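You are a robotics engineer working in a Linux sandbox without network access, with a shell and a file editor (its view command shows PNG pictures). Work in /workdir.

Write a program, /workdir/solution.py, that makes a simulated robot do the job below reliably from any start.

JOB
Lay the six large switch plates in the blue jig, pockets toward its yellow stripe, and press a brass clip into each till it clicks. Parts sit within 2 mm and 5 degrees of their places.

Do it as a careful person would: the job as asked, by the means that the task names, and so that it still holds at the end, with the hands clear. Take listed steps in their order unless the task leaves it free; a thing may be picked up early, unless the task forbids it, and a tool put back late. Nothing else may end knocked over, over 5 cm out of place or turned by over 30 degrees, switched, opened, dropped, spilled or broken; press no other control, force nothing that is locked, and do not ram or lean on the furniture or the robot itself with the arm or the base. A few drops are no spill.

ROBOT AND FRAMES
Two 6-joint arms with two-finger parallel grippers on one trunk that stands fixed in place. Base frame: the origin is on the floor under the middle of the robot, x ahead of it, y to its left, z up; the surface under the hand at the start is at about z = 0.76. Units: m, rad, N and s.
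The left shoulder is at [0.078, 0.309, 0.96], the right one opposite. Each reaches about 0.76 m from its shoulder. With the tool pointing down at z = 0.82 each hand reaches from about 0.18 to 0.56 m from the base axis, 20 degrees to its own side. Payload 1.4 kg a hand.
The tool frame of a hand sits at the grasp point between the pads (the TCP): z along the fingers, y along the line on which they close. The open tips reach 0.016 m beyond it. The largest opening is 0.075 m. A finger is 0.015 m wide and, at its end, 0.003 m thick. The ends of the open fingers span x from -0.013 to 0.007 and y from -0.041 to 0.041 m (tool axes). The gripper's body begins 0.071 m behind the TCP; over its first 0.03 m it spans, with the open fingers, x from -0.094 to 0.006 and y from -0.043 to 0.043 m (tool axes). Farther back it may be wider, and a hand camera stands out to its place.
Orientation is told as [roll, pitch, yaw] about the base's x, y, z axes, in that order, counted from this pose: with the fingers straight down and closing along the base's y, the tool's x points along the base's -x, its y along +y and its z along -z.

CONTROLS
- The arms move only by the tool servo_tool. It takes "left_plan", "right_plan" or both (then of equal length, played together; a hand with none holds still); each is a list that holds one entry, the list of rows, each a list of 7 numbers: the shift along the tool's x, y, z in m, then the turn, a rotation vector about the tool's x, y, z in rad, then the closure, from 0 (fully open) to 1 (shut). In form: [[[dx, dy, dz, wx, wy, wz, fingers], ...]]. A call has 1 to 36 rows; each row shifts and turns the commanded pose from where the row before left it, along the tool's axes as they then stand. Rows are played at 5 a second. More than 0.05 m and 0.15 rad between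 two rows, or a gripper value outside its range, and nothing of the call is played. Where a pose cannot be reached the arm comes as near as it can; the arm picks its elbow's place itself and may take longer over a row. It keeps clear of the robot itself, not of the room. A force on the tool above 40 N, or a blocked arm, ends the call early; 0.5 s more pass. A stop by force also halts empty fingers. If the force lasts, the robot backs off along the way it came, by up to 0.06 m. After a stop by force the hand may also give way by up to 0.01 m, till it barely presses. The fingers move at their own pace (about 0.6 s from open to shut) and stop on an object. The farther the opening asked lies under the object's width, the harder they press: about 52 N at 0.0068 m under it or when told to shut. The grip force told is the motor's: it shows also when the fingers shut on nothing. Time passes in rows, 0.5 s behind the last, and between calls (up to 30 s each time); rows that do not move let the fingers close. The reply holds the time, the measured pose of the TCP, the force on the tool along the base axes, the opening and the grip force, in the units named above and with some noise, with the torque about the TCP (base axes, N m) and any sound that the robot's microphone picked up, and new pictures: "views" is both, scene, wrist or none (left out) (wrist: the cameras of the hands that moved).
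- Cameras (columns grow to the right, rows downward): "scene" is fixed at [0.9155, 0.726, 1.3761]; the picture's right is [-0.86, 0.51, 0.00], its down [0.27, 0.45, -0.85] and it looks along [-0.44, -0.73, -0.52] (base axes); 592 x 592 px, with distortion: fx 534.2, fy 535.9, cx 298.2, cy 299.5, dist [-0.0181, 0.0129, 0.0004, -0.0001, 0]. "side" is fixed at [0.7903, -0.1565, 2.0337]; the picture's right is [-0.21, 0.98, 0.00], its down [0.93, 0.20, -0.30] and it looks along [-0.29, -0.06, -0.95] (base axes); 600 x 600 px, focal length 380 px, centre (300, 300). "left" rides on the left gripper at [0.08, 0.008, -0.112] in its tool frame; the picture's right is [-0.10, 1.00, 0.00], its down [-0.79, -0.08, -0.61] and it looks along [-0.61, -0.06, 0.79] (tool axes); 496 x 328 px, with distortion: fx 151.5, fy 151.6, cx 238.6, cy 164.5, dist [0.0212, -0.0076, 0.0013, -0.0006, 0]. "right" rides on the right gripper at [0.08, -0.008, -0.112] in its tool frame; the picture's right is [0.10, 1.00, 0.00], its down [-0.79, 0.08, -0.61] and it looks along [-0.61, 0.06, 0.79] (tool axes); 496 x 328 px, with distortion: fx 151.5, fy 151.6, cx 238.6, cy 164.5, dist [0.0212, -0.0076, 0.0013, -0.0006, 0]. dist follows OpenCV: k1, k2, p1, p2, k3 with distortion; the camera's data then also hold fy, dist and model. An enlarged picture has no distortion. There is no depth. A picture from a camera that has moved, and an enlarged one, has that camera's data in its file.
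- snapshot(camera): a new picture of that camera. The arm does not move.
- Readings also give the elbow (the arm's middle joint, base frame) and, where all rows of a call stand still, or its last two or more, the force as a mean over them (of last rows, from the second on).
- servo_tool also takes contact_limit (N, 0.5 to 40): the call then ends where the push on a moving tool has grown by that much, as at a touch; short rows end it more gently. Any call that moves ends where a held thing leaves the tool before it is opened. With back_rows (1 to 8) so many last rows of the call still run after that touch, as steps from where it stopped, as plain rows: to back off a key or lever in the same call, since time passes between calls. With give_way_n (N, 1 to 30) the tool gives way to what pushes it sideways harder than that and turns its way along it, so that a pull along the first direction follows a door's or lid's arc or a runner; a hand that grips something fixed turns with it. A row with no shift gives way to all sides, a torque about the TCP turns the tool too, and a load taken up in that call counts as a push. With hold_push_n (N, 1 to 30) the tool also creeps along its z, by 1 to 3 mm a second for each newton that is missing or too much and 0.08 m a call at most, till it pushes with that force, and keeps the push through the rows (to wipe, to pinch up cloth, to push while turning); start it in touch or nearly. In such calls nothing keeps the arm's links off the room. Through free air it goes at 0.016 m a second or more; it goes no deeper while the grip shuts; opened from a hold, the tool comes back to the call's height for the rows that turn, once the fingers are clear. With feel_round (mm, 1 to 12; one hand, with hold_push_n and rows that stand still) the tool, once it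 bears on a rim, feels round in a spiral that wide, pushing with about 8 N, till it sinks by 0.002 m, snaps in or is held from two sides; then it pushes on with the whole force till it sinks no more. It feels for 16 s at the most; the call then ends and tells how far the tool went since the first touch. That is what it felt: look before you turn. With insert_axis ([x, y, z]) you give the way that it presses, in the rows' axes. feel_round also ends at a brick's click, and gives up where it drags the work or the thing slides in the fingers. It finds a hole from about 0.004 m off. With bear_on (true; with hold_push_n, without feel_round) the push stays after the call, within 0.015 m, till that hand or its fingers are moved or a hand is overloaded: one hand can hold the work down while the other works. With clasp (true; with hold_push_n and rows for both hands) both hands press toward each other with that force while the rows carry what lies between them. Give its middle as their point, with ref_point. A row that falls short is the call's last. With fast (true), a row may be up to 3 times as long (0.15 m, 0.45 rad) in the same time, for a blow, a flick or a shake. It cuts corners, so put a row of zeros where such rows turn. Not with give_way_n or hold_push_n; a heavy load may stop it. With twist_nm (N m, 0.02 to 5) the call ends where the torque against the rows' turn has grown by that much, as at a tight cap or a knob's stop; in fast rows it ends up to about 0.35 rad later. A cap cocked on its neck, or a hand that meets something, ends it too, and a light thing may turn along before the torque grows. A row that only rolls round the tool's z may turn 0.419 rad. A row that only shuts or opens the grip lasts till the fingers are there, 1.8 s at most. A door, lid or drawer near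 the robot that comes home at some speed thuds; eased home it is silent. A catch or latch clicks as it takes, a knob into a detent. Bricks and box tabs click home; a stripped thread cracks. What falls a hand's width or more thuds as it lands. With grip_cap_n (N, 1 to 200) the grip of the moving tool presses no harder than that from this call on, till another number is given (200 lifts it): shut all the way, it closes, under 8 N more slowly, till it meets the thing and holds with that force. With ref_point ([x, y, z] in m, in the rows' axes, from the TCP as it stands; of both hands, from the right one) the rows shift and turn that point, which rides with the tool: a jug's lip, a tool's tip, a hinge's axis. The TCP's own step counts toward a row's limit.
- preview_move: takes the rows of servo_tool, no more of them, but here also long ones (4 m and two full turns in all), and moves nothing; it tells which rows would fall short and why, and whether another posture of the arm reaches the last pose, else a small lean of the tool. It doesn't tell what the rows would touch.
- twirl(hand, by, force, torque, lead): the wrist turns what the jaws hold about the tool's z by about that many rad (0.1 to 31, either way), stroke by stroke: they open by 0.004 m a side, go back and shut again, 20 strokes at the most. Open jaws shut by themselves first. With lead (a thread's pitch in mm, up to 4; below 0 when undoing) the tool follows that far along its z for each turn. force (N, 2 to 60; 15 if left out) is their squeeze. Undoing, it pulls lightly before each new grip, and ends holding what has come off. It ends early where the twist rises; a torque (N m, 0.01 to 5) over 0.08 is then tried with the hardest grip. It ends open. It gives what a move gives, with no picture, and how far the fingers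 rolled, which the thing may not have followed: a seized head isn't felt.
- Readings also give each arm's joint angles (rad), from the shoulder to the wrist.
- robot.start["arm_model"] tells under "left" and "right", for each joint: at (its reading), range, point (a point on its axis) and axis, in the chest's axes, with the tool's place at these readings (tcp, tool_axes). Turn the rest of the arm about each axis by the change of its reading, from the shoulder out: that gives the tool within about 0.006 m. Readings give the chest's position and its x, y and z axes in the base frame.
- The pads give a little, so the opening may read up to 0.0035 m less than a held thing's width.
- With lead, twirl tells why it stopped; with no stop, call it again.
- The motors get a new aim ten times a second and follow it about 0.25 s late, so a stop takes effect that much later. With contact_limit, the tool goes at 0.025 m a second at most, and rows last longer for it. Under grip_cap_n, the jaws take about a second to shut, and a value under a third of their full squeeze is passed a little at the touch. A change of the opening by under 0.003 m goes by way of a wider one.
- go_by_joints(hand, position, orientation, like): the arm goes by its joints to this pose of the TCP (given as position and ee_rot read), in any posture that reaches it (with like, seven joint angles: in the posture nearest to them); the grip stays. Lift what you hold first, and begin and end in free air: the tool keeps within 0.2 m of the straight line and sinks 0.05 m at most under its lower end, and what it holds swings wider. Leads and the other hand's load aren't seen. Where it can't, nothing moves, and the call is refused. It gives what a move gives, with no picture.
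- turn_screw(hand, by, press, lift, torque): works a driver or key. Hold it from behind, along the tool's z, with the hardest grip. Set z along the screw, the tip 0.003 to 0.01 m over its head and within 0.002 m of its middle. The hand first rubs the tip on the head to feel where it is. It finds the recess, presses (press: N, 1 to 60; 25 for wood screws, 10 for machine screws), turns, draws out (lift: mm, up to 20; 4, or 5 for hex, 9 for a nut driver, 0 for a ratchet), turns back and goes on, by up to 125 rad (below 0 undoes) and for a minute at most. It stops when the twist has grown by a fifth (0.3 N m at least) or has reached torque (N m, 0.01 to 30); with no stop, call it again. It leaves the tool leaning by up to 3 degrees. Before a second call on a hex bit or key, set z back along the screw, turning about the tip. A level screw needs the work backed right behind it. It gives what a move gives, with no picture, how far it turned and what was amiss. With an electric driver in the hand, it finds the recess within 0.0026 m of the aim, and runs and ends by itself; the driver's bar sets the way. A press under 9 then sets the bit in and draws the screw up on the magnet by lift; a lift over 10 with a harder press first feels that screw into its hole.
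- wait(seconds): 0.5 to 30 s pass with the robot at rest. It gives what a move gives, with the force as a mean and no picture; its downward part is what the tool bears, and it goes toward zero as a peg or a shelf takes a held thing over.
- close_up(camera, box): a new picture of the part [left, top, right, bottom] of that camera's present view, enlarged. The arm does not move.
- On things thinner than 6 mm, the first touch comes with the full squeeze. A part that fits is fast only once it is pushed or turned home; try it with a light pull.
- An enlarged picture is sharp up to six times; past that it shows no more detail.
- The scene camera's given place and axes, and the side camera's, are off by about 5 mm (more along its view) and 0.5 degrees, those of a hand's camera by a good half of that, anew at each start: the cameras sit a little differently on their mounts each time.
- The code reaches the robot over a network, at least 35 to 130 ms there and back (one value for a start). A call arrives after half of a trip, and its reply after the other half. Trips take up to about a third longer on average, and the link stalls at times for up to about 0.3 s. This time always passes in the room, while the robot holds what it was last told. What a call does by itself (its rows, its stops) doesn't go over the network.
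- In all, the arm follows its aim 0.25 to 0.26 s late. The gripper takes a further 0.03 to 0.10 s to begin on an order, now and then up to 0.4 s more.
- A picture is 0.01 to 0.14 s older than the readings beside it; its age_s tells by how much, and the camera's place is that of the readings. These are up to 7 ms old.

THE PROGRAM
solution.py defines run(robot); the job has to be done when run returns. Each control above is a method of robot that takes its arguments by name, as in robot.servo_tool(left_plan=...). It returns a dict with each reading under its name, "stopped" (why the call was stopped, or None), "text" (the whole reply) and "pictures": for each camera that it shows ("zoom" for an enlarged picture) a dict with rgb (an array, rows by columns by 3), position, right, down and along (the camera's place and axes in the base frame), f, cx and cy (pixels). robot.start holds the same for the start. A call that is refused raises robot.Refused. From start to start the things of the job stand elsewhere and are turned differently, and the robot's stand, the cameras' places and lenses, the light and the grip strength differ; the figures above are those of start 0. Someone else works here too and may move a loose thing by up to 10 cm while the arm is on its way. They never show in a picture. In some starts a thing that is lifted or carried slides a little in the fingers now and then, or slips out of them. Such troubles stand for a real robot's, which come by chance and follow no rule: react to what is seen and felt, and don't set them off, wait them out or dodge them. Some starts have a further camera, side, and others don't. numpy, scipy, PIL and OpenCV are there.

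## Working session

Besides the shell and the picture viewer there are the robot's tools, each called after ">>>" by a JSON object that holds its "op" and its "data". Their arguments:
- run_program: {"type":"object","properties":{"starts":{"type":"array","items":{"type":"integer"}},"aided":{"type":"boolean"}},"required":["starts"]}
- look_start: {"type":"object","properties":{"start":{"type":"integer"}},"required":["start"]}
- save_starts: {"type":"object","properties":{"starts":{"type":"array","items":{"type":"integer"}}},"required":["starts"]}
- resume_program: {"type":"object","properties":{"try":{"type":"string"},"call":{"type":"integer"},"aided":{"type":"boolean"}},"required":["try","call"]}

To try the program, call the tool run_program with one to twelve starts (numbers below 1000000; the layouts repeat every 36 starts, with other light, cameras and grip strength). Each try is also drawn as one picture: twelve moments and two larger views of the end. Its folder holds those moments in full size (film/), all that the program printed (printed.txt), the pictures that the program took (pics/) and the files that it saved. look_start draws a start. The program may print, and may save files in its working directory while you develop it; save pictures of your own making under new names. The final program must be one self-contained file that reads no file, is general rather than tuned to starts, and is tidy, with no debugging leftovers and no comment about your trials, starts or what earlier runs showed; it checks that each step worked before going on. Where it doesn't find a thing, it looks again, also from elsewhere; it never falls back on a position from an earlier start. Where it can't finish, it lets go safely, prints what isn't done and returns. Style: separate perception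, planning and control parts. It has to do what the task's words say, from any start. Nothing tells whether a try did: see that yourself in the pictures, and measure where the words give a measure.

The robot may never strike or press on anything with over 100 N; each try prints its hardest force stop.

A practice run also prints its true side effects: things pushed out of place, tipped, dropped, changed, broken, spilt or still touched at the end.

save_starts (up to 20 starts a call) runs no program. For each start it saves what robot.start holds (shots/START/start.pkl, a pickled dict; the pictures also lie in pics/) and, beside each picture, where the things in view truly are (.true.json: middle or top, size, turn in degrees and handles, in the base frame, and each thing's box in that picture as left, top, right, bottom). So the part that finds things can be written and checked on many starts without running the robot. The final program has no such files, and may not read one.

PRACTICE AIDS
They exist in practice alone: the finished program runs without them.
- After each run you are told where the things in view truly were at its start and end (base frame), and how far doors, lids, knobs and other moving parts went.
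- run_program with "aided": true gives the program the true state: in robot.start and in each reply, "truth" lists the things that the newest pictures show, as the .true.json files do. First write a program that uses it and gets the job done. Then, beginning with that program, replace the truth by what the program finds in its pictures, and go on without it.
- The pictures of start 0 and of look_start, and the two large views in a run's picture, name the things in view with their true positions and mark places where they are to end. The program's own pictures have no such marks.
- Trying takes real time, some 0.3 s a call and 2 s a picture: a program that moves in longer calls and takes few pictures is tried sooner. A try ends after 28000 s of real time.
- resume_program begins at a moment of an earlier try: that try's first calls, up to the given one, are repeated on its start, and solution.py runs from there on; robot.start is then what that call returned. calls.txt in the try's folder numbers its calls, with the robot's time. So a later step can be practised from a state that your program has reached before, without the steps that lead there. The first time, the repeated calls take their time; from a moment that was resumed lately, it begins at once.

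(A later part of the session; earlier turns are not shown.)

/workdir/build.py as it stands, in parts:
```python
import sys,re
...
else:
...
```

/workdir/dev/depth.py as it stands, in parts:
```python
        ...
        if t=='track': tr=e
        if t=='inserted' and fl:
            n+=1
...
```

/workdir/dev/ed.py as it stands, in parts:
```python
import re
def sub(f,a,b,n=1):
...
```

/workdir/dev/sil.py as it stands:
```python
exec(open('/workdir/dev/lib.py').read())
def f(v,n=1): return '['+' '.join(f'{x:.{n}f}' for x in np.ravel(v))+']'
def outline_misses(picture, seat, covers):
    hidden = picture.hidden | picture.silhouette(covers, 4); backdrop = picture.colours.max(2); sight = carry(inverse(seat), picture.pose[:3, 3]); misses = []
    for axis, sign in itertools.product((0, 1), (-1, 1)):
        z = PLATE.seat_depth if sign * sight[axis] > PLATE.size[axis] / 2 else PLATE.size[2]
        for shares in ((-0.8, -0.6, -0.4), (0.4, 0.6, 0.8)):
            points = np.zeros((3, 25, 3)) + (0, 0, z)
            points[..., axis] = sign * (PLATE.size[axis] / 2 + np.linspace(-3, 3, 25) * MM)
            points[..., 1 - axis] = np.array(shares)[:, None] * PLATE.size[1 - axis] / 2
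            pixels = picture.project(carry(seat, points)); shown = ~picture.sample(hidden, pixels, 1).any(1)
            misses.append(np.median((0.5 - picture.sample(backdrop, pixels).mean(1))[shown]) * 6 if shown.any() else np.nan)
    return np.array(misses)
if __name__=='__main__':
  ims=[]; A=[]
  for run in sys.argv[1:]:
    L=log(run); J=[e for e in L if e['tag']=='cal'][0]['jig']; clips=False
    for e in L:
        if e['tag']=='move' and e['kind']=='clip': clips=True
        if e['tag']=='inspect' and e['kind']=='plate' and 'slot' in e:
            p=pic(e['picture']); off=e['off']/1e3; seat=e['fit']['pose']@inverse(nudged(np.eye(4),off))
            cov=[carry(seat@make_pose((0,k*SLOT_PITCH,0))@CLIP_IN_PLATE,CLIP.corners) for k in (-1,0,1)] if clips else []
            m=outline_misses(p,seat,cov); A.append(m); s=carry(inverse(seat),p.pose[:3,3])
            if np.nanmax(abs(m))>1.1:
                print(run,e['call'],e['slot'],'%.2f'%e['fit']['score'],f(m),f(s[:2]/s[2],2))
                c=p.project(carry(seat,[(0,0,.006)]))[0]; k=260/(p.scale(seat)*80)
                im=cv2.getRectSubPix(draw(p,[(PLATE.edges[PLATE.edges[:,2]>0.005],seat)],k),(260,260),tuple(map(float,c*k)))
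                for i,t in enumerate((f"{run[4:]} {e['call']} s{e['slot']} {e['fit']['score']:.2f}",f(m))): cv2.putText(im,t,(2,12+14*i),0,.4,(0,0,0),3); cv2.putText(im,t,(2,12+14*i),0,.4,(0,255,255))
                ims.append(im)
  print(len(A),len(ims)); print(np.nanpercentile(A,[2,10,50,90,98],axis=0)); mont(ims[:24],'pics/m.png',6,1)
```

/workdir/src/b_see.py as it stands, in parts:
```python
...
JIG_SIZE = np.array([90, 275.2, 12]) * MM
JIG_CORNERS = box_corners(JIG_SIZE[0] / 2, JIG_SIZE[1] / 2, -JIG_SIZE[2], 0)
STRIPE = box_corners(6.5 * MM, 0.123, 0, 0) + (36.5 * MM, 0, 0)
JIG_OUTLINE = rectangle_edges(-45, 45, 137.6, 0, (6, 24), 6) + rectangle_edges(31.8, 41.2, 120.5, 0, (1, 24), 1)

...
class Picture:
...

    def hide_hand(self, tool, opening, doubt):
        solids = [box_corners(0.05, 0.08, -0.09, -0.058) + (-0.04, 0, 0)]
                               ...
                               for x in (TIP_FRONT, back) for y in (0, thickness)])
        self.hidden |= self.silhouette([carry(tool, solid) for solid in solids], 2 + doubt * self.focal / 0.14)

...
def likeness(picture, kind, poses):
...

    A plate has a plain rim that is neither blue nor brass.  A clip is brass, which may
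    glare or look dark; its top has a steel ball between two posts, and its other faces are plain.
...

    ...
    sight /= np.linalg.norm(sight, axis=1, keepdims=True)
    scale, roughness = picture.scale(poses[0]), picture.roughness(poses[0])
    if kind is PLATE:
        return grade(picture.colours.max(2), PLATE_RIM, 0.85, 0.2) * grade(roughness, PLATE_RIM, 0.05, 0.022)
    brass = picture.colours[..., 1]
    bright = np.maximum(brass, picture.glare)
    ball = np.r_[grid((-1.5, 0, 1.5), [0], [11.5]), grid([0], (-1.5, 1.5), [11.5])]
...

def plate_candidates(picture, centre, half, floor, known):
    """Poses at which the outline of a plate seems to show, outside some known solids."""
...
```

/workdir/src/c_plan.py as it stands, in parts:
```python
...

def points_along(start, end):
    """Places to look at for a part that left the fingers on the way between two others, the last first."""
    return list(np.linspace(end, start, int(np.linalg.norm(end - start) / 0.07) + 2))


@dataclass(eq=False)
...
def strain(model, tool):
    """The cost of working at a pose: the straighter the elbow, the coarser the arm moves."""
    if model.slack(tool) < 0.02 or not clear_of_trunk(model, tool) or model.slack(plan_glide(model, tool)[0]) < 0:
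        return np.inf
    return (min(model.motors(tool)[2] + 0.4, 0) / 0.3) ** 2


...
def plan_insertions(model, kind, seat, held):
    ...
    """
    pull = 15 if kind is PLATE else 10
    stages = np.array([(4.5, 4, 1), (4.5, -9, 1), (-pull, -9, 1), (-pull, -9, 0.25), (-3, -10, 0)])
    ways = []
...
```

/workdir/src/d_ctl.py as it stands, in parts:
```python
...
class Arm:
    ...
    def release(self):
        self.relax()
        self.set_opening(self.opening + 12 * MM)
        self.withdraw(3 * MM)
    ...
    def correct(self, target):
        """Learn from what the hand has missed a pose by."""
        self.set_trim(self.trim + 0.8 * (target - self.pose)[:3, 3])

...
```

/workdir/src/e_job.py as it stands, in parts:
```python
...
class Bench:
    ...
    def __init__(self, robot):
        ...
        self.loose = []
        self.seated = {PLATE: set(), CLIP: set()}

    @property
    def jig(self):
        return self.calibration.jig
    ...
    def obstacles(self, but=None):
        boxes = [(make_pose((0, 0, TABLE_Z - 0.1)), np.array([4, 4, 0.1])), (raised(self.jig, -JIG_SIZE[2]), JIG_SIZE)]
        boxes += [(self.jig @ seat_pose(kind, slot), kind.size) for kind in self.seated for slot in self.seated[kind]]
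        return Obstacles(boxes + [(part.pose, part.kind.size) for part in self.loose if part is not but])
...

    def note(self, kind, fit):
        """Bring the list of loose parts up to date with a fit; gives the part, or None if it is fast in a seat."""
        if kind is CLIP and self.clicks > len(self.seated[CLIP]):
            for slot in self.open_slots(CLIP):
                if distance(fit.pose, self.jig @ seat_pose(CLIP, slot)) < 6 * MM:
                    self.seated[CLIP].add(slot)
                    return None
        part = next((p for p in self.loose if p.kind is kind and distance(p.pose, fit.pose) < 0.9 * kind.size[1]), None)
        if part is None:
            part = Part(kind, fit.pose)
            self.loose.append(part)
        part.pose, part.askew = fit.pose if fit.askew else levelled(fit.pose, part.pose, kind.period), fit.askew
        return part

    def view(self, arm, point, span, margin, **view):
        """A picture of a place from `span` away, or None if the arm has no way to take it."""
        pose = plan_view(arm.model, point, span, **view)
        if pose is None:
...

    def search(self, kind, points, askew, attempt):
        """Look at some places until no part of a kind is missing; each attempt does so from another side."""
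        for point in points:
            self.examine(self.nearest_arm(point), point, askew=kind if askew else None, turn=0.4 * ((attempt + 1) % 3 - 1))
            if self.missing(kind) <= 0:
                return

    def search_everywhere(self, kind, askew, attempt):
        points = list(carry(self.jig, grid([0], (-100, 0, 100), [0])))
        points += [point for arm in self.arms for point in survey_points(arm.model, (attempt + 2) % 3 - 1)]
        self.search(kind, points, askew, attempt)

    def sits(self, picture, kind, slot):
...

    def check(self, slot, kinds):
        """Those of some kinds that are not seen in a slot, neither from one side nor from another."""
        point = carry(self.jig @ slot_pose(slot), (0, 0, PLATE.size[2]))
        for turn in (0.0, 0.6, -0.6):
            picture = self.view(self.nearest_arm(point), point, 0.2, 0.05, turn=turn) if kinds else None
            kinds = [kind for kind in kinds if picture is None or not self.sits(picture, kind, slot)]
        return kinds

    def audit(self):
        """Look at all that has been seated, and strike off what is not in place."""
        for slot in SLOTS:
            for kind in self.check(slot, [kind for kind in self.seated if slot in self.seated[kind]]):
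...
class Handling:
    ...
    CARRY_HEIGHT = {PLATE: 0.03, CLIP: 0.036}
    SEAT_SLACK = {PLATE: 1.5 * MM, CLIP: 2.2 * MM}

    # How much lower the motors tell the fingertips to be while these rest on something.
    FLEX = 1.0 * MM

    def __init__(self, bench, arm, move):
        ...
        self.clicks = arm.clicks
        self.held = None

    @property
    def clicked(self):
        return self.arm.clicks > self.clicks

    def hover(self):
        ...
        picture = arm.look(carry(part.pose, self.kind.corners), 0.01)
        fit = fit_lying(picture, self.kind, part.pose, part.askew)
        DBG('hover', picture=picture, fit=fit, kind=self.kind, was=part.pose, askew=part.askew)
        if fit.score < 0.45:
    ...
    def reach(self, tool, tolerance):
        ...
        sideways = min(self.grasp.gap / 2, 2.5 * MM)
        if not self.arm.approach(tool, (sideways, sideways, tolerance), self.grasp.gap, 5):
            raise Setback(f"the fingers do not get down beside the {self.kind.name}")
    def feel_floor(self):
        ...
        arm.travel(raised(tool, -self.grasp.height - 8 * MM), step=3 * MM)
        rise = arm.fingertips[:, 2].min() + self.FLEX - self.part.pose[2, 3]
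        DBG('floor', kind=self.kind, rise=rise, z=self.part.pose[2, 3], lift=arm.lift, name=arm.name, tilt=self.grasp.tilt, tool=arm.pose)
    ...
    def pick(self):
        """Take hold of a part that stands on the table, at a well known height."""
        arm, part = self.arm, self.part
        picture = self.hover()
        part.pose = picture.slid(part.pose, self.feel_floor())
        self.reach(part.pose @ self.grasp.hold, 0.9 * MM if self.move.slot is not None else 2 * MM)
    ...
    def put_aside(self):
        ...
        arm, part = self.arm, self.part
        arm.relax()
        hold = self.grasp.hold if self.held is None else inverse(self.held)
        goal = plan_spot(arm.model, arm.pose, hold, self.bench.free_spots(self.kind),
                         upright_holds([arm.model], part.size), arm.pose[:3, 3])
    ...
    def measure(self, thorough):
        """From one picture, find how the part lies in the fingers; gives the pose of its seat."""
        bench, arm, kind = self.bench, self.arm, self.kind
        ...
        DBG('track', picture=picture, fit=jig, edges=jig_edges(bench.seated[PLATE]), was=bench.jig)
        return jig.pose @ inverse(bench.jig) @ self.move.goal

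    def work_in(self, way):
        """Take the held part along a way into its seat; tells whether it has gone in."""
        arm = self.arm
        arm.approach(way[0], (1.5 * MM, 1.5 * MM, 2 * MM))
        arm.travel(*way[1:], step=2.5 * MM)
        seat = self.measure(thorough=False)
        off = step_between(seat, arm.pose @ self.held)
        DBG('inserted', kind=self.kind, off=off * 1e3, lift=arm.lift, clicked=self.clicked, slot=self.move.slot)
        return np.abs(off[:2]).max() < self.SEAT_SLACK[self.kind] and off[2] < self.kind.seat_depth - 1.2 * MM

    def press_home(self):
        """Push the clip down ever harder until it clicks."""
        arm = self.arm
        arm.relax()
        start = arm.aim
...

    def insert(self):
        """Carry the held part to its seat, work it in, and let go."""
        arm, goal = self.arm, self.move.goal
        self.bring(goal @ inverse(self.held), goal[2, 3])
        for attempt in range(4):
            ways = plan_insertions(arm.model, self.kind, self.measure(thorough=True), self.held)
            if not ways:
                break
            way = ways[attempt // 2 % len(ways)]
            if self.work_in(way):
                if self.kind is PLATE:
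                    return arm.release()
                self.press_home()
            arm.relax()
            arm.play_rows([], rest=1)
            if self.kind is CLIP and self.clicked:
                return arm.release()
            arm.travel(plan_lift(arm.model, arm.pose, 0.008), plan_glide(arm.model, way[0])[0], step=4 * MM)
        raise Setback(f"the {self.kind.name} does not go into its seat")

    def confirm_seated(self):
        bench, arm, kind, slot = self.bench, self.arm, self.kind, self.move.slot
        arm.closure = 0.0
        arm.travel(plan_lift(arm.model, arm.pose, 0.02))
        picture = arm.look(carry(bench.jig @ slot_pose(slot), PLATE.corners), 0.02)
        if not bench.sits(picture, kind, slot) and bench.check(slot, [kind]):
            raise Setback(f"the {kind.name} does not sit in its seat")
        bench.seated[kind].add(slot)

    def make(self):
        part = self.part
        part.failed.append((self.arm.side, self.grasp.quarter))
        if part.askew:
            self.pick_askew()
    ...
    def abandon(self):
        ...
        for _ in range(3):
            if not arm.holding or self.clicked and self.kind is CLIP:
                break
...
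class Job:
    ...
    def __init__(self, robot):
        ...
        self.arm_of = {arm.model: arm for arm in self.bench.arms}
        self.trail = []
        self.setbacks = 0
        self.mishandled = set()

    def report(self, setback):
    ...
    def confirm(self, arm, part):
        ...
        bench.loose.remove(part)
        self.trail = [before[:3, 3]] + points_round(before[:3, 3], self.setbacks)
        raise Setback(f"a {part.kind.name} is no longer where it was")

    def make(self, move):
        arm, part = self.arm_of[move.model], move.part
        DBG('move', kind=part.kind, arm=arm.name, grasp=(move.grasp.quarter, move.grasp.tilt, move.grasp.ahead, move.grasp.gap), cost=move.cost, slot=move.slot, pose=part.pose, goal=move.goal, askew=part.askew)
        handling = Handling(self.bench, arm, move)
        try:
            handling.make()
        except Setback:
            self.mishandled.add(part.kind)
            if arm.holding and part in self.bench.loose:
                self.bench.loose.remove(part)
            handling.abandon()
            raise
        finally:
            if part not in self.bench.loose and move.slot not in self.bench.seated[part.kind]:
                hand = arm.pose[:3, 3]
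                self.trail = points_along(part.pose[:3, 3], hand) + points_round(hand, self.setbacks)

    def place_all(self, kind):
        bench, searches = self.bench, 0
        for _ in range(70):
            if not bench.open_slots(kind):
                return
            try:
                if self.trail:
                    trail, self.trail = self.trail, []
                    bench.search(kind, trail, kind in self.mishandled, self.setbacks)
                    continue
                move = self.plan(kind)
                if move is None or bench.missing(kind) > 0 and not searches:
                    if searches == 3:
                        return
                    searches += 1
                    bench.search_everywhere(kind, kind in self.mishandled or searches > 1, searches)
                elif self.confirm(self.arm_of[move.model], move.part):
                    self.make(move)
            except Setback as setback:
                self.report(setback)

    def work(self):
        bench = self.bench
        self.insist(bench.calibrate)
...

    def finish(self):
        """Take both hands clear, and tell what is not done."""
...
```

```bash
cd /workdir && cp -r src src_v4 && cat > /tmp/e.py <<'EOF'
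exec(open('/workdir/dev/ed.py').read())
# perception
sub('b_see','''    scale, roughness = picture.scale(poses[0]), picture.roughness(poses[0])
    if kind is PLATE:
        return grade(picture.colours.max(2), PLATE_RIM, 0.85, 0.2) * grade(roughness, PLATE_RIM, 0.05, 0.022)
''','''    if kind is PLATE:
        return grade(picture.colours.max(2), PLATE_RIM, 0.85, 0.2)
    scale, roughness = picture.scale(poses[0]), picture.roughness(poses[0])
''')
sub('b_see',"A plate has a plain rim that is neither blue nor brass.","A plate's rim is neither blue nor brass.")
sub('b_see','''    def hide_hand(self, tool, opening, doubt):''','''    def hide(self, solids, margin):
        self.hidden |= self.silhouette(solids, margin)

    def hide_hand(self, tool, opening, doubt):''')
sub('b_see','''        self.hidden |= self.silhouette([carry(tool, solid) for solid in solids], 2 + doubt * self.focal / 0.14)''','''        self.hide([carry(tool, solid) for solid in solids], 2 + doubt * self.focal / 0.14)''')
sub('b_see','''def plate_candidates(''','''def outline_misses(picture, seat, covers):
    """How far a plate's outline against the jig lies outside that of a seated one, at up to eight places."""
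    hidden, sight = picture.hidden | picture.silhouette(covers, 4), carry(inverse(seat), picture.pose[:3, 3])
    seam = np.ones((2 * int(0.7 * picture.scale(seat)) + 1,) * 2)
    backdrop = cv2.morphologyEx(picture.colours.max(2), cv2.MORPH_CLOSE, seam)
    across, misses = np.linspace(-3, 3, 25) * MM, []
    for axis, side, half in itertools.product((0, 1), (-1, 1), (-1, 1)):
        points = np.empty((3, len(across), 3))
        points[..., axis] = side * (PLATE.size[axis] / 2 + across)
        points[..., 1 - axis] = half * PLATE.size[1 - axis] * np.array([[0.2], [0.3], [0.4]])
        points[..., 2] = PLATE.seat_depth if side * sight[axis] > PLATE.size[axis] / 2 else PLATE.size[2]
        pixels = picture.project(carry(seat, points))
        shown = ~picture.sample(hidden, pixels, 1).any(1)
        if shown.any():
            misses.append(np.median(0.5 - picture.sample(backdrop, pixels).mean(1)[shown]) * np.ptp(across))
    return np.array(misses)


def plate_sits(picture, seat, covers):
    misses = outline_misses(picture, seat, covers)
    DBG('outline', picture=picture, seat=seat, misses=misses * 1e3, covers=covers)
    return len(misses) >= 4 and np.abs(misses).max() < 1.5 * MM


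def clip_sits(picture, seat):
    fit = fit_part(picture, CLIP, seat, SEATED)
    DBG('inspect', picture=picture, fit=fit, kind=CLIP, off=step_between(seat, fit.pose) * 1e3)
    return fit.score > 0.35 and distance(seat, fit.pose) < 3 * MM


def plate_candidates(''')
EOF
python3 /tmp/e.py && cat > dev/sil2.py <<'EOF'
exec(open('/workdir/dev/lib.py').read())
def f(v,n=1): return '['+' '.join(f'{x:.{n}f}' for x in np.ravel(v))+']'
ims=[]; A=[]; B=[]
for run in sys.argv[1:]:
    L=log(run); clips=False
    for e in L:
        if e['tag']=='move': mv=e; clips|=e['kind']=='clip'
        if e['tag']=='track': tr=e
        if e['tag']=='inspect' and e['kind']=='plate' and 'slot' in e:
            p=pic(e['picture']); seat=e['fit']['pose']@inverse(nudged(np.eye(4),e['off']/1e3))
            m=outline_misses(p,seat,[carry(seat@make_pose((0,k*SLOT_PITCH,0))@CLIP_IN_PLATE,CLIP.corners) for k in (-1,0,1)] if clips else [])*1e3; B.append((abs(m).max(),len(m)))
        if e['tag']=='inserted' and e['kind']=='plate':
            p=pic(tr['picture']); seat=tr['fit']['pose']@slot_pose(mv['slot']); m=outline_misses(p,seat,[])*1e3; o=e['off']
            old=abs(o[:2]).max()<1.5 and o[2]<2.8; new=len(m)>=4 and abs(m).max()<1.5; A.append((old,new,abs(m).max(),len(m)))
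            if old!=new or 1.1<abs(m).max()<2:
                print(run,e['call'],'q',mv['grasp'][0],f(o[:3]),f(m),old,new)
                c=p.project(carry(seat,[(0,0,.006)]))[0]; k=260/(p.scale(seat)*80)
                im=cv2.getRectSubPix(draw(p,[(PLATE.edges[PLATE.edges[:,2]>0.005],seat)],k),(260,260),tuple(map(float,c*k)))
                for i,t in enumerate((f"{run[4:]} {e['call']} {f(o[:3])}",f(m))): cv2.putText(im,t,(2,12+14*i),0,.4,(0,0,0),3); cv2.putText(im,t,(2,12+14*i),0,.4,(0,255,255))
                if new!=old and not new or abs(m).max()>1.1: ims.append(im)
A=np.array(A); B=np.array(B); print(len(A),A[:,0].sum(),A[:,1].sum(),np.bincount(A[:,3].astype(int))); print(np.sort(B[:,0])[-32:].round(1),np.bincount(B[:,1].astype(int))); mont(ims[:24],'pics/m.png',6,1)
EOF
python3 dev/sil2.py $(ls runs | grep -E '^019')
```

```text
019_start0 159 q 0 [-0.4 -0.4 1.6] [0.1 0.1 1.1 1.4 0.7 -0.3] True True
019_start0 211 q 0 [-0.9 -0.2 2.1] [0.2 0.2 0.9 1.2 0.3 0.1] True True
019_start0 250 q 0 [-1.5 -0.4 1.2] [0.4 0.4 0.6 1.7 0.6 -0.3] False False
019_start0 314 q 0 [-2.3 -0.1 1.6] [0.6 0.7 1.5 1.5] False False
019_start10 213 q 0 [-2.6 0.1 2.5] [0.5 0.5 1.2 1.7 -0.1 0.2] False False
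019_start10 220 q 0 [-2.5 0.1 2.5] [0.5 0.5 1.1 1.7 0.0 0.1] False False
019_start10 227 q 0 [-1.8 -0.0 1.8] [0.5 0.5 0.4 0.6 0.2 -0.2] False True
019_start10 234 q 0 [-1.7 0.1 1.7] [0.5 0.5 0.4 0.6 0.1 -0.1] False True
019_start10 303 q 3 [0.2 1.9 2.0] [1.1 0.5 -0.2 -0.1] False True
019_start10 310 q 3 [0.2 1.6 1.8] [0.9 0.7 -0.1 -0.0] False True
019_start12 186 q 0 [-0.7 -0.3 2.0] [0.0 0.0 0.6 1.1 0.4 -0.2] True True
019_start12 210 q 0 [-1.2 -0.4 1.5] [0.7 0.7 1.7 3.0 0.6 -0.1] True False
019_start13 170 q 0 [-2.0 -0.3 2.0] [0.5 0.5 0.7 1.1 0.4 -0.2] False True
019_start13 177 q 0 [-1.6 -0.2 2.0] [0.5 0.4 1.0 1.3 0.3 -0.1] False True
019_start13 187 q 0 [-1.1 -0.2 2.1] [0.4 0.3 1.7 2.2 0.4 -0.2] True False
019_start13 251 q 1 [0.1 -1.3 1.5] [0.2 0.0 1.1 1.6] True False
019_start14 141 q 0 [-0.2 -0.3 1.3] [-0.2 -0.3 1.5 1.8 0.5 -0.3] True False
019_start14 166 q 0 [-0.8 -0.1 1.2] [0.6 0.6 1.0 2.0 0.4 0.3] True False
019_start14 264 q 1 [0.2 -6.1 1.1] [0.6 0.6 1.4 1.3] False True
019_start14 306 q 0 [-0.8 -0.3 0.9] [0.6 0.5 0.5 1.4 0.7 -0.0] True True
019_start14 353 q 0 [0.2 0.2 -0.1] [-0.0 -0.1 0.4 1.2 0.1 0.3] True True
019_start15 177 q 1 [0.1 -2.0 2.8] [0.5 0.0 0.0 0.0 1.4 1.7] False False
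019_start15 187 q 1 [0.4 -1.9 2.1] [0.0 0.3 0.1 0.0 0.9 0.6] False True
019_start15 195 q 1 [0.5 -1.8 1.8] [-0.0 0.4 -0.0 0.0 0.7 0.3] False True
019_start15 234 q 0 [-1.8 0.1 3.9] [0.5 0.5 1.7 1.8 0.0 0.4] False False
019_start15 241 q 0 [-1.2 0.2 3.3] [0.3 0.3 1.3 1.4 -0.2 0.5] False True
019_start15 248 q 0 [-1.1 0.2 3.0] [0.3 0.3 1.1 1.1 -0.2 0.5] False True
019_start15 276 q 0 [-4.1 0.4 0.9] [0.3 0.4 0.4 0.6 -0.2 0.5] False True
019_start15 284 q 0 [-0.6 0.3 1.5] [0.4 0.4 1.2 1.3 -0.1 0.6] True True
019_start15 307 q 0 [-1.5 -0.1 2.4] [0.6 0.5 2.3 2.7 0.4 -0.1] True False
019_start15 329 q 1 [0.2 -0.9 1.4] [0.2 0.3 0.8 1.3] True True
019_start15 370 q 0 [-0.1 -0.0 1.7] [-0.9 -0.9 2.9 3.0 0.4 -0.1] True False
019_start16 186 q 0 [-1.0 0.0 1.8] [0.6 0.5 1.3 2.0 0.1 0.3] True False
019_start16 279 q 1 [0.4 0.1 -0.3] [1.3 1.7 0.8 -0.4] True False
019_start3 240 q 0 [-1.2 -0.0 2.6] [-0.1 -0.1 1.4 1.9 0.0 0.2] True False
019_start3 364 q 1 [-0.1 -1.7 1.9] [0.0 0.2 -0.3 -0.0 1.2 1.4] False True
019_start3 379 q 1 [0.2 -1.3 1.3] [-0.5 0.6 -0.5 -0.7 1.2 0.8] True True
019_start3 740 q 1 [0.2 0.3 0.5] [0.2 -1.2 -1.2 0.4 -0.6] True True
019_start6 250 q 0 [-0.7 -0.2 0.6] [0.7 0.8 0.2 1.2 0.5 -0.2] True True
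019_start6 296 q 0 [-1.1 0.2 0.8] [0.7 0.7 0.1 1.3 -0.1 0.2] True True
019_start9 163 q 0 [-1.8 -0.3 2.2] [0.6 0.5 1.1 1.5 0.4 -0.0] False True
019_start9 171 q 0 [-1.3 -0.2 2.2] [0.6 0.5 1.4 1.9 0.2 0.0] True False
019_start9 194 q 0 [-2.5 0.3 1.9] [0.7 0.7 0.4 0.1 -0.5 0.5] False True
019_start9 209 q 0 [-1.7 0.2 1.4] [0.6 0.7 0.8 0.6 -0.1 0.2] False True
019_start9 303 q 1 [0.5 -1.6 1.6] [-0.0 -0.0 1.0 1.5] False True
019_start9 311 q 1 [1.1 -1.1 1.4] [-0.1 0.1 1.8 1.0] True False
123 61.0 66.0 [ 0  0  0  0 25  2 90  5  1]
[0.8 0.8 0.9 0.9 0.9 0.9 0.9 0.9 0.9 1.  1.  1.2 1.3 1.4 1.4 1.5 1.5 1.6 1.6 1.7 3.  3.  3.  3.  3.  3.  3.  3.  3.  3.  3.  3. ] [ 0  0  0  0  0  0  2 46 75]
```

View /workdir/pics/m.png

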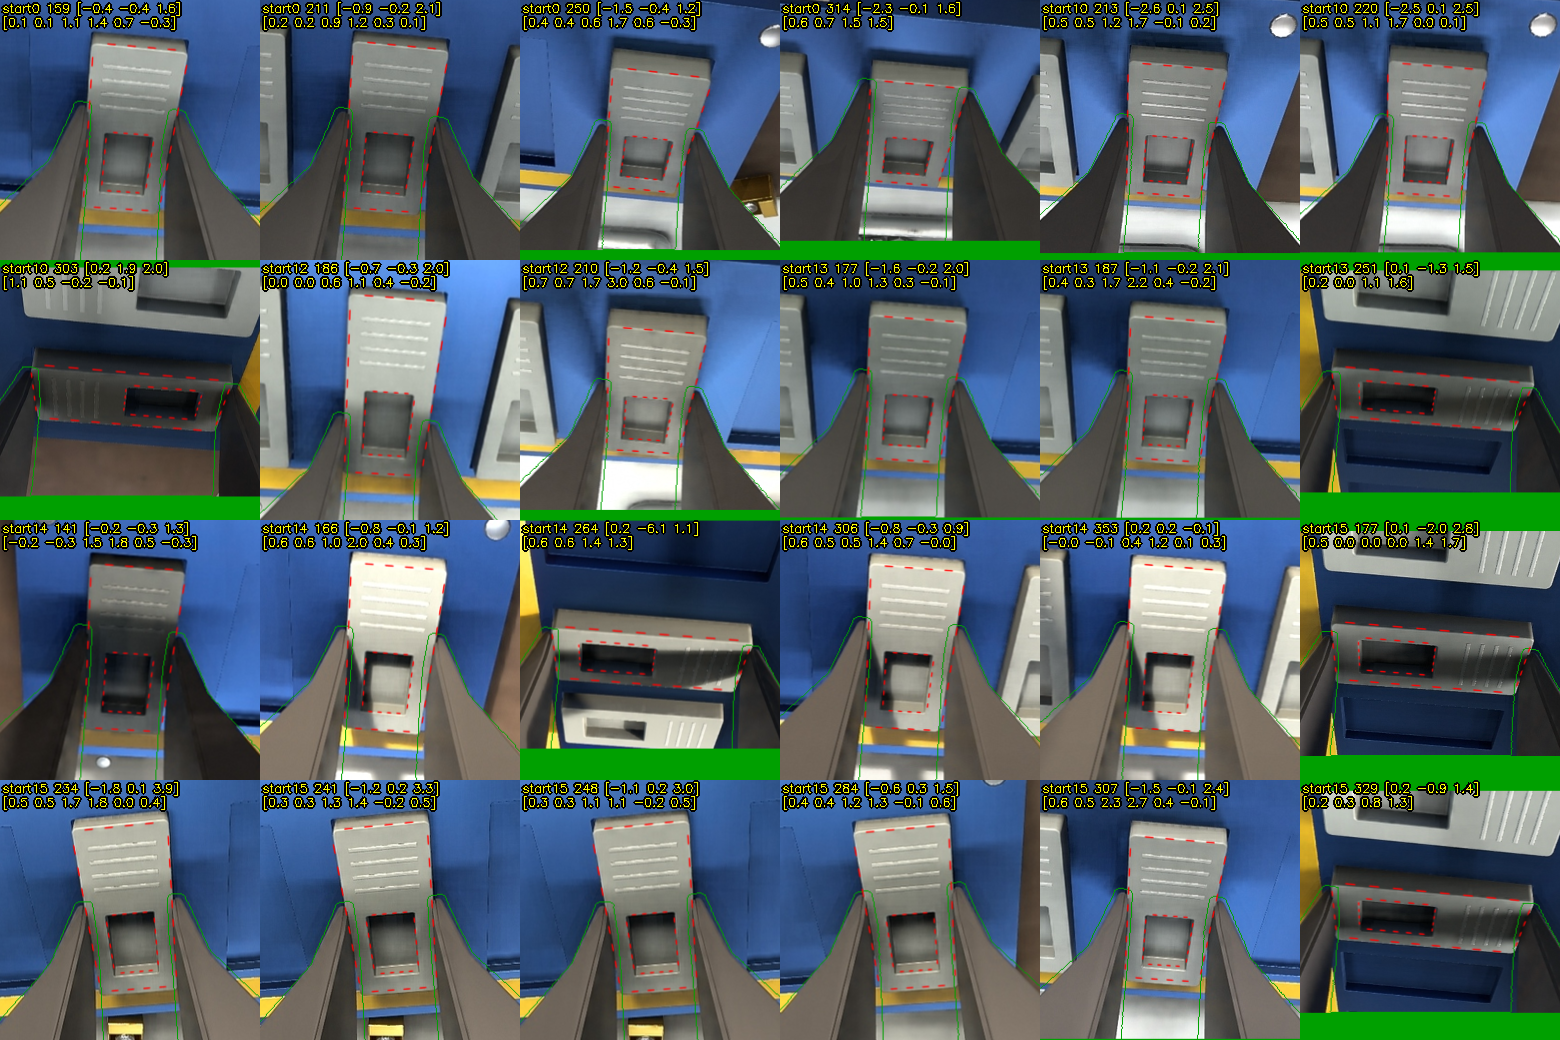

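```bash
cd /workdir && cat > /tmp/e.py <<'EOF'
exec(open('/workdir/dev/ed.py').read())
fn('b_see','outline_misses','''
def outline_fits(picture, seat, covers=()):
    """Tell whether a plate's outline against the jig is that of a seated one.

    At the pocket's end more is allowed, since blue and yellow blur to grey there.
    """
    hidden, backdrop = picture.hidden | picture.silhouette(covers, 4), picture.colours.max(2)
    sight = carry(inverse(seat), picture.pose[:3, 3])
    across, misses = np.linspace(-3, 3, 25) * MM, []
    for axis, side, half in itertools.product((0, 1), (-1, 1), (-1, 1)):
        points = np.empty((3, len(across), 3))
        points[..., axis] = side * (PLATE.size[axis] / 2 + across)
        points[..., 1 - axis] = half * PLATE.size[1 - axis] * np.array([[0.2], [0.3], [0.4]])
        points[..., 2] = PLATE.seat_depth if side * sight[axis] > PLATE.size[axis] / 2 else PLATE.size[2]
        pixels = picture.project(carry(seat, points))
        shown = ~picture.sample(hidden, pixels, 1).any(1)
        if shown.any():
            miss = np.median(0.5 - picture.sample(backdrop, pixels).mean(1)[shown]) * np.ptp(across)
            misses.append(miss - 0.7 * MM * (axis == 0 and side > 0))
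    DBG('outline', picture=picture, seat=seat, misses=np.array(misses) * 1e3, covers=covers)
    return len(misses) >= 4 and np.abs(misses).max() < 1.5 * MM
''')
fn('b_see','plate_sits','''
def plate_sits(picture, seat, covers):
    fit = fit_part(picture, PLATE, seat, SEATED, covers=covers)
    off = step_between(seat, fit.pose)
    DBG('inspect', picture=picture, fit=fit, kind=PLATE, off=off * 1e3)
    level = (np.abs(off) < (2 * MM, 2 * MM, 2.5 * MM, 0.08, 0.035, 0.06)).all()
    return outline_fits(picture, seat, covers) and level and fit.score > 0.55
''')
sub('b_see','''JIG_CORNERS = box_corners(JIG_SIZE[0] / 2, JIG_SIZE[1] / 2, -JIG_SIZE[2], 0)
''','''JIG_CORNERS = box_corners(JIG_SIZE[0] / 2, JIG_SIZE[1] / 2, -JIG_SIZE[2], 0)
JIG_TOP = JIG_CORNERS[1::2]
''')
# planning
sub('c_plan','''    pull = 15 if kind is PLATE else 10
    stages = np.array([(4.5, 4, 1), (4.5, -9, 1), (-pull, -9, 1), (-pull, -9, 0.25), (-3, -10, 0)])''','''    pull, level = (15, -0.4) if kind is PLATE else (9, 0)
    stages = np.array([(4.5, 4, 1), (4.5, -9, 1), (-pull, -9, 1), (-pull, -9, 0.25), (-2, -10, level)])''')
sub('c_plan','''    return (min(model.motors(tool)[2] + 0.4, 0) / 0.3) ** 2
''','''    x, y, _ = carry(tool, ArmModel.TOOL)
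    cramp = max(min(0.25 - x, 0.25 - abs(y)), 0)
    return (min(model.motors(tool)[2] + 0.4, 0) / 0.3) ** 2 + (cramp / 0.02) ** 2
''')
sub('c_plan','the straighter the elbow, the coarser the arm moves.','a straight elbow makes the arm coarse, and the trunk cramps it.')
# control
fn('d_ctl','relax','''
    def ease(self):
        """Stop pushing sideways and bear down only lightly, so that the hand stays where it is."""
        self.play_rows(between(self.aim, raised(self.model.nominal(self.q), -8 * MM), 8 * MM, 0.05))
''')
sub('d_ctl','''        self.relax()
        self.set_opening''','''        self.ease()
        self.set_opening''')
sub('d_ctl','''        self.set_trim(self.trim + 0.8 * (target - self.pose)[:3, 3])''','''        outward = rot_z(self.q[0])
        self.set_trim(self.trim + outward @ ((0.6, 1.0, 0.7) * (outward.T @ (target - self.pose)[:3, 3])))''')
# job
sub('e_job','''        boxes = [(make_pose((0, 0, TABLE_Z - 0.1)), np.array([4, 4, 0.1])), (raised(self.jig, -JIG_SIZE[2]), JIG_SIZE)]
''','''        table = min(TABLE_Z, carry(but.pose, but.kind.corners)[:, 2].min()) if but else TABLE_Z
        boxes = [(make_pose((0, 0, table - 0.1)), np.array([4, 4, 0.1])), (raised(self.jig, -JIG_SIZE[2]), JIG_SIZE)]
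''')
fn('e_job','note','''
    def note(self, kind, fit):
        """Bring the list of loose parts up to date with a fit; gives the part, or None if it is fast in a plate."""
        if kind is CLIP and self.clicks > len(self.seated[CLIP]):
            for slot in self.open_slots(CLIP):
                if distance(fit.pose, self.jig @ seat_pose(CLIP, slot)) < 6 * MM:
                    self.seated[CLIP].add(slot)
                    return None
            if any(part.kind is PLATE and distance(fit.pose, part.pose @ CLIP_IN_PLATE) < 8 * MM for part in self.loose):
                return None
        part = next((p for p in self.loose if p.kind is kind and distance(p.pose, fit.pose) < 0.9 * kind.size[1]), None)
        if part is None:
            part = Part(kind, fit.pose)
            self.loose.append(part)
        part.pose, part.askew = fit.pose if fit.askew else levelled(fit.pose, part.pose, kind.period), fit.askew
        return part
''')
fn('e_job','sits','''
    def unseated(self, picture, slot, kinds):
        """Those of some kinds that a picture does not show in their seats in a slot."""
        clips = [carry(self.jig @ seat_pose(CLIP, other), CLIP.corners)
                 for other in self.seated[CLIP] | ({slot} if self.clicks else set())]
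        plate = carry(self.jig @ slot_pose(slot), PLATE.corners)
        jig = track_jig(picture, self.jig, self.seated[PLATE], clips + [plate]).pose
        DBG('check', slot=slot)
        return [kind for kind in kinds if not (plate_sits(picture, jig @ slot_pose(slot), clips) if kind is PLATE else
                                               clip_sits(picture, jig @ seat_pose(CLIP, slot)))]
''')
fn('e_job','check','''
    def check(self, slot, kinds):
        """Those of some kinds that are not seen in a slot, neither from one side nor from another."""
        point = carry(self.jig @ slot_pose(slot), (0, 0, PLATE.size[2]))
        arm = self.nearest_arm(point)
        for turn, tilt in ((0.0, 0.25), (0.6, 0.1), (-0.5, 0.1)):
            picture = self.view(arm, point, 0.2, 0.05, turn=turn * arm.side, tilt=tilt) if kinds else None
            if picture:
                kinds = self.unseated(picture, slot, kinds)
        return kinds
''')
fn('e_job','audit','''
    def audit(self, slots=SLOTS):
        """Look at what has been seated in some slots, and strike off what is not in place."""
        for slot in slots:
            amiss = self.check(slot, [kind for kind in self.seated if slot in self.seated[kind]])
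            if amiss:
                print(f"The {amiss[0].name} of slot {slot + 1} is not in its seat.")
                self.lose(amiss[0], [(self.jig @ slot_pose(slot))[:3, 3]], askew=True)
                for kind in {amiss[0], CLIP}:
                    self.seated[kind].discard(slot)
''')
sub('e_job','''        self.seated = {PLATE: set(), CLIP: set()}
''','''        self.seated = {PLATE: set(), CLIP: set()}
        self.leads = {PLATE: [], CLIP: []}
        self.disturbed = set()
''')
sub('e_job','''    def search(self, kind, points, askew, attempt):
        """Look at some places until no part of a kind is missing; each attempt does so from another side."""
        for point in points:
            self.examine(self.nearest_arm(point), point, askew=kind if askew else None, turn=0.4 * ((attempt + 1) % 3 - 1))
            if self.missing(kind) <= 0:
                return

    def search_everywhere(self, kind, askew, attempt):
        points = list(carry(self.jig, grid([0], (-100, 0, 100), [0])))
        points += [point for arm in self.arms for point in survey_points(arm.model, (attempt + 2) % 3 - 1)]
        self.search(kind, points, askew, attempt)
''','''    def lose(self, kind, way, askew):
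        """Note that a part is somewhere along a way or near its end, and whether it may lie askew."""
        self.leads[kind] = way[::-1] + points_round(way[-1])
        if askew:
            self.disturbed.add(kind)

    def search(self, kind, attempt):
        """Follow the leads until no part of a kind is missing; each attempt looks from another side."""
        points, self.leads[kind] = self.leads[kind], []
        for point in points:
            self.examine(self.nearest_arm(point), point, askew=kind if kind in self.disturbed else None,
                         turn=0.4 * ((attempt + 1) % 3 - 1))
            if self.missing(kind) <= 0:
                return

    def search_everywhere(self, kind, attempt):
        self.leads[kind] = list(carry(self.jig, grid([0], (-100, 0, 100), [0])))
        self.leads[kind] += [point for arm in self.arms for point in survey_points(arm.model, (attempt + 2) % 3 - 1)]
        if attempt > 1:
            self.disturbed.add(kind)
        self.search(kind, attempt)
''')
fn('c_plan','points_round','''
def points_round(place):
    """Places to look at for a part that may have been moved."""
    return [place + rot_z(quarter * np.pi / 2) @ (0.075, 0, 0) for quarter in range(4)]
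''')
fn('c_plan','points_along','''
def points_along(start, end):
    """Places to look at for a part that left the fingers on the way between two others."""
    return list(np.linspace(start, end, int(np.linalg.norm(end - start) / 0.07) + 2))
''')
sub('e_job','''    # How much lower the motors tell the fingertips to be while these rest on something.
    FLEX = 1.0 * MM
''','''    # How much lower the motors tell resting fingertips to be, and how that changes with a radian of tilt.
    FLEX, FLEX_BY_TILT = 0.4 * MM, -2.7 * MM
''')
sub('e_job','+ self.FLEX - self.part.pose[2, 3]','+ self.FLEX + self.FLEX_BY_TILT * self.grasp.tilt - self.part.pose[2, 3]')
sub('e_job','''        fit = fit_lying(picture, self.kind, part.pose, part.askew)
''','''        if not part.askew:
            picture.hide([carry(self.bench.jig, JIG_TOP)], 4)
        fit = fit_lying(picture, self.kind, part.pose, part.askew)
''')
sub('e_job','self.grasp.gap, 5):','self.grasp.gap, 7):')
sub('e_job','''        arm, part = self.arm, self.part
        arm.relax()
        hold =''','''        arm, part = self.arm, self.part
        arm.ease()
        hold =''')
sub('e_job','''gives the pose of its seat."""''','''gives the picture and the seat's pose."""''')
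sub('e_job','''        return jig.pose @ inverse(bench.jig) @ self.move.goal
''','''        return picture, jig.pose @ inverse(bench.jig) @ self.move.goal
''')
fn('e_job','work_in','''
    def work_in(self, way):
        """Take the held part along a way into its seat; tells whether it has gone in."""
        arm = self.arm
        arm.approach(way[0], (1.5 * MM, 1.5 * MM, 2 * MM))
        arm.travel(*way[1:], step=2.5 * MM)
        picture, seat = self.measure(thorough=False)
        part = arm.pose @ self.held
        height = part[2, 3] - seat[2, 3]
        aside = min(distance(seat, part), distance(seat, picture.slid(part, -height)))
        DBG('inserted', kind=self.kind, off=step_between(seat, part) * 1e3, aside=aside, lift=arm.lift, clicked=self.clicked, slot=self.move.slot)
        sunk = aside < self.SEAT_SLACK[self.kind] and height < self.kind.seat_depth - 1.2 * MM
        return sunk or self.kind is PLATE and outline_fits(picture, seat)
''')
sub('e_job','{PLATE: 1.5 * MM, CLIP: 2.2 * MM}','{PLATE: 1.3 * MM, CLIP: 2.2 * MM}')
sub('e_job','''        arm.relax()
        start = arm.aim
''','''        start = arm.model.nominal(arm.q)
''')
fn('e_job','insert','''
    def insert(self):
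        """Carry the held part to its seat, work it in, and let go."""
        arm, goal = self.arm, self.move.goal
        self.bring(goal @ inverse(self.held), goal[2, 3])
        for attempt in range(4):
            _, seat = self.measure(thorough=True)
            ways = plan_insertions(arm.model, self.kind, seat, self.held)
            if not ways:
                break
            way = ways[attempt // 2 % len(ways)]
            if self.work_in(way):
                if self.kind is PLATE:
                    return arm.release()
                self.press_home()
            if not self.clicked:
                arm.ease()
                arm.play_rows([], rest=2)
            if self.clicked:
                return arm.release()
            arm.travel(plan_lift(arm.model, arm.pose, 0.008), plan_glide(arm.model, way[0])[0], step=4 * MM)
        raise Setback(f"the {self.kind.name} does not go into its seat")
''')
sub('e_job','''        return self.arm.clicks > self.clicks
''','''        return self.kind is CLIP and self.arm.clicks > self.clicks
''')
sub('e_job','if not arm.holding or self.clicked and self.kind is CLIP:','if not arm.holding or self.clicked:')
fn('e_job','confirm_seated','''
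    def confirm_seated(self):
        """See that the part sits and, under a clip, that the plate still does."""
        bench, arm, kind, slot = self.bench, self.arm, self.kind, self.move.slot
        arm.closure = 0.0
        arm.travel(plan_lift(arm.model, arm.pose, 0.02))
        picture = arm.look(carry(bench.jig @ slot_pose(slot), PLATE.corners), 0.02)
        if bench.check(slot, bench.unseated(picture, slot, {PLATE, kind})):
            raise Setback(f"the {kind.name} does not sit in its seat")
        bench.seated[kind].add(slot)
        if bench.clicks > len(bench.seated[CLIP]) and not bench.unseated(picture, slot, [CLIP]):
            bench.seated[CLIP].add(slot)
''')
sub('e_job','''        self.trail = []
        self.setbacks = 0
        self.mishandled = set()
''','''        self.setbacks = 0
        self.searches = {PLATE: 0, CLIP: 0}
''')
sub('e_job','''        self.trail = [before[:3, 3]] + points_round(before[:3, 3], self.setbacks)
''','''        bench.lose(part.kind, [before[:3, 3]], askew)
''')
s=open('/workdir/src/e_job.py').read()
a=s.index('    def make(self, move):\n        arm, part = self.arm_of'); b=s.index('    def finish(self):')
s=s[:a]+'''    def make(self, move):
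        bench, arm, part = self.bench, self.arm_of[move.model], move.part
        DBG('move', kind=part.kind, arm=arm.name, grasp=(move.grasp.quarter, move.grasp.tilt, move.grasp.ahead, move.grasp.gap), cost=move.cost, slot=move.slot, pose=part.pose, goal=move.goal, askew=part.askew)
        handling, mishap = Handling(bench, arm, move), False
        try:
            handling.make()
        except Setback as setback:
            self.report(setback)
            mishap = True
            if arm.holding and part in bench.loose:
                bench.loose.remove(part)
            handling.abandon()
        if part not in bench.loose and (mishap or move.slot is None):
            bench.lose(part.kind, points_along(part.pose[:3, 3], arm.pose[:3, 3]), mishap or part.askew)
        if mishap and handling.at_seat:
            bench.audit(slot for slot in SLOTS if abs(slot - move.slot) <= 1)

    def advance(self, kind):
        """Take one step toward seating all parts of a kind; tells whether there was one to take."""
        bench = self.bench
        if not bench.open_slots(kind):
            return False
        if bench.leads[kind]:
            bench.search(kind, self.setbacks)
            return True
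        move = self.plan(kind)
        if move is None or bench.missing(kind) > 0 and not self.searches[kind]:
            if self.searches[kind] == 4:
                return False
            self.searches[kind] += 1
            bench.search_everywhere(kind, self.searches[kind])
        elif self.confirm(self.arm_of[move.model], move.part):
            self.make(move)
        return True

    def work(self):
        """Seat the plates, then the clips, until a last look at all slots changes nothing."""
        bench = self.bench
        self.insist(bench.calibrate)
        self.insist(bench.survey)
        for _ in range(150):
            try:
                if not self.advance(PLATE) and not self.advance(CLIP):
                    undone = bench.undone()
                    bench.audit()
                    if bench.undone() == undone:
                        return
            except Setback as setback:
                self.report(setback)

'''+s[b:]
open('/workdir/src/e_job.py','w').write(s)
sub('e_job','''        self.held = None
''','''        self.held = None
        self.at_seat = False
''')
sub('e_job','''        self.bring(goal @ inverse(self.held), goal[2, 3])
''','''        self.bring(goal @ inverse(self.held), goal[2, 3])
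        self.at_seat = True
''')
EOF
python3 /tmp/e.py && grep -n "relax\|mishandled\|trail" src/[a-e]*.py; python3 build.py; pip list 2>/dev/null | grep -i -E "flake|lint|ruff|mypy"
```

```text
src/d_ctl.py:26:    # How far friction makes each joint trail its aim.
```

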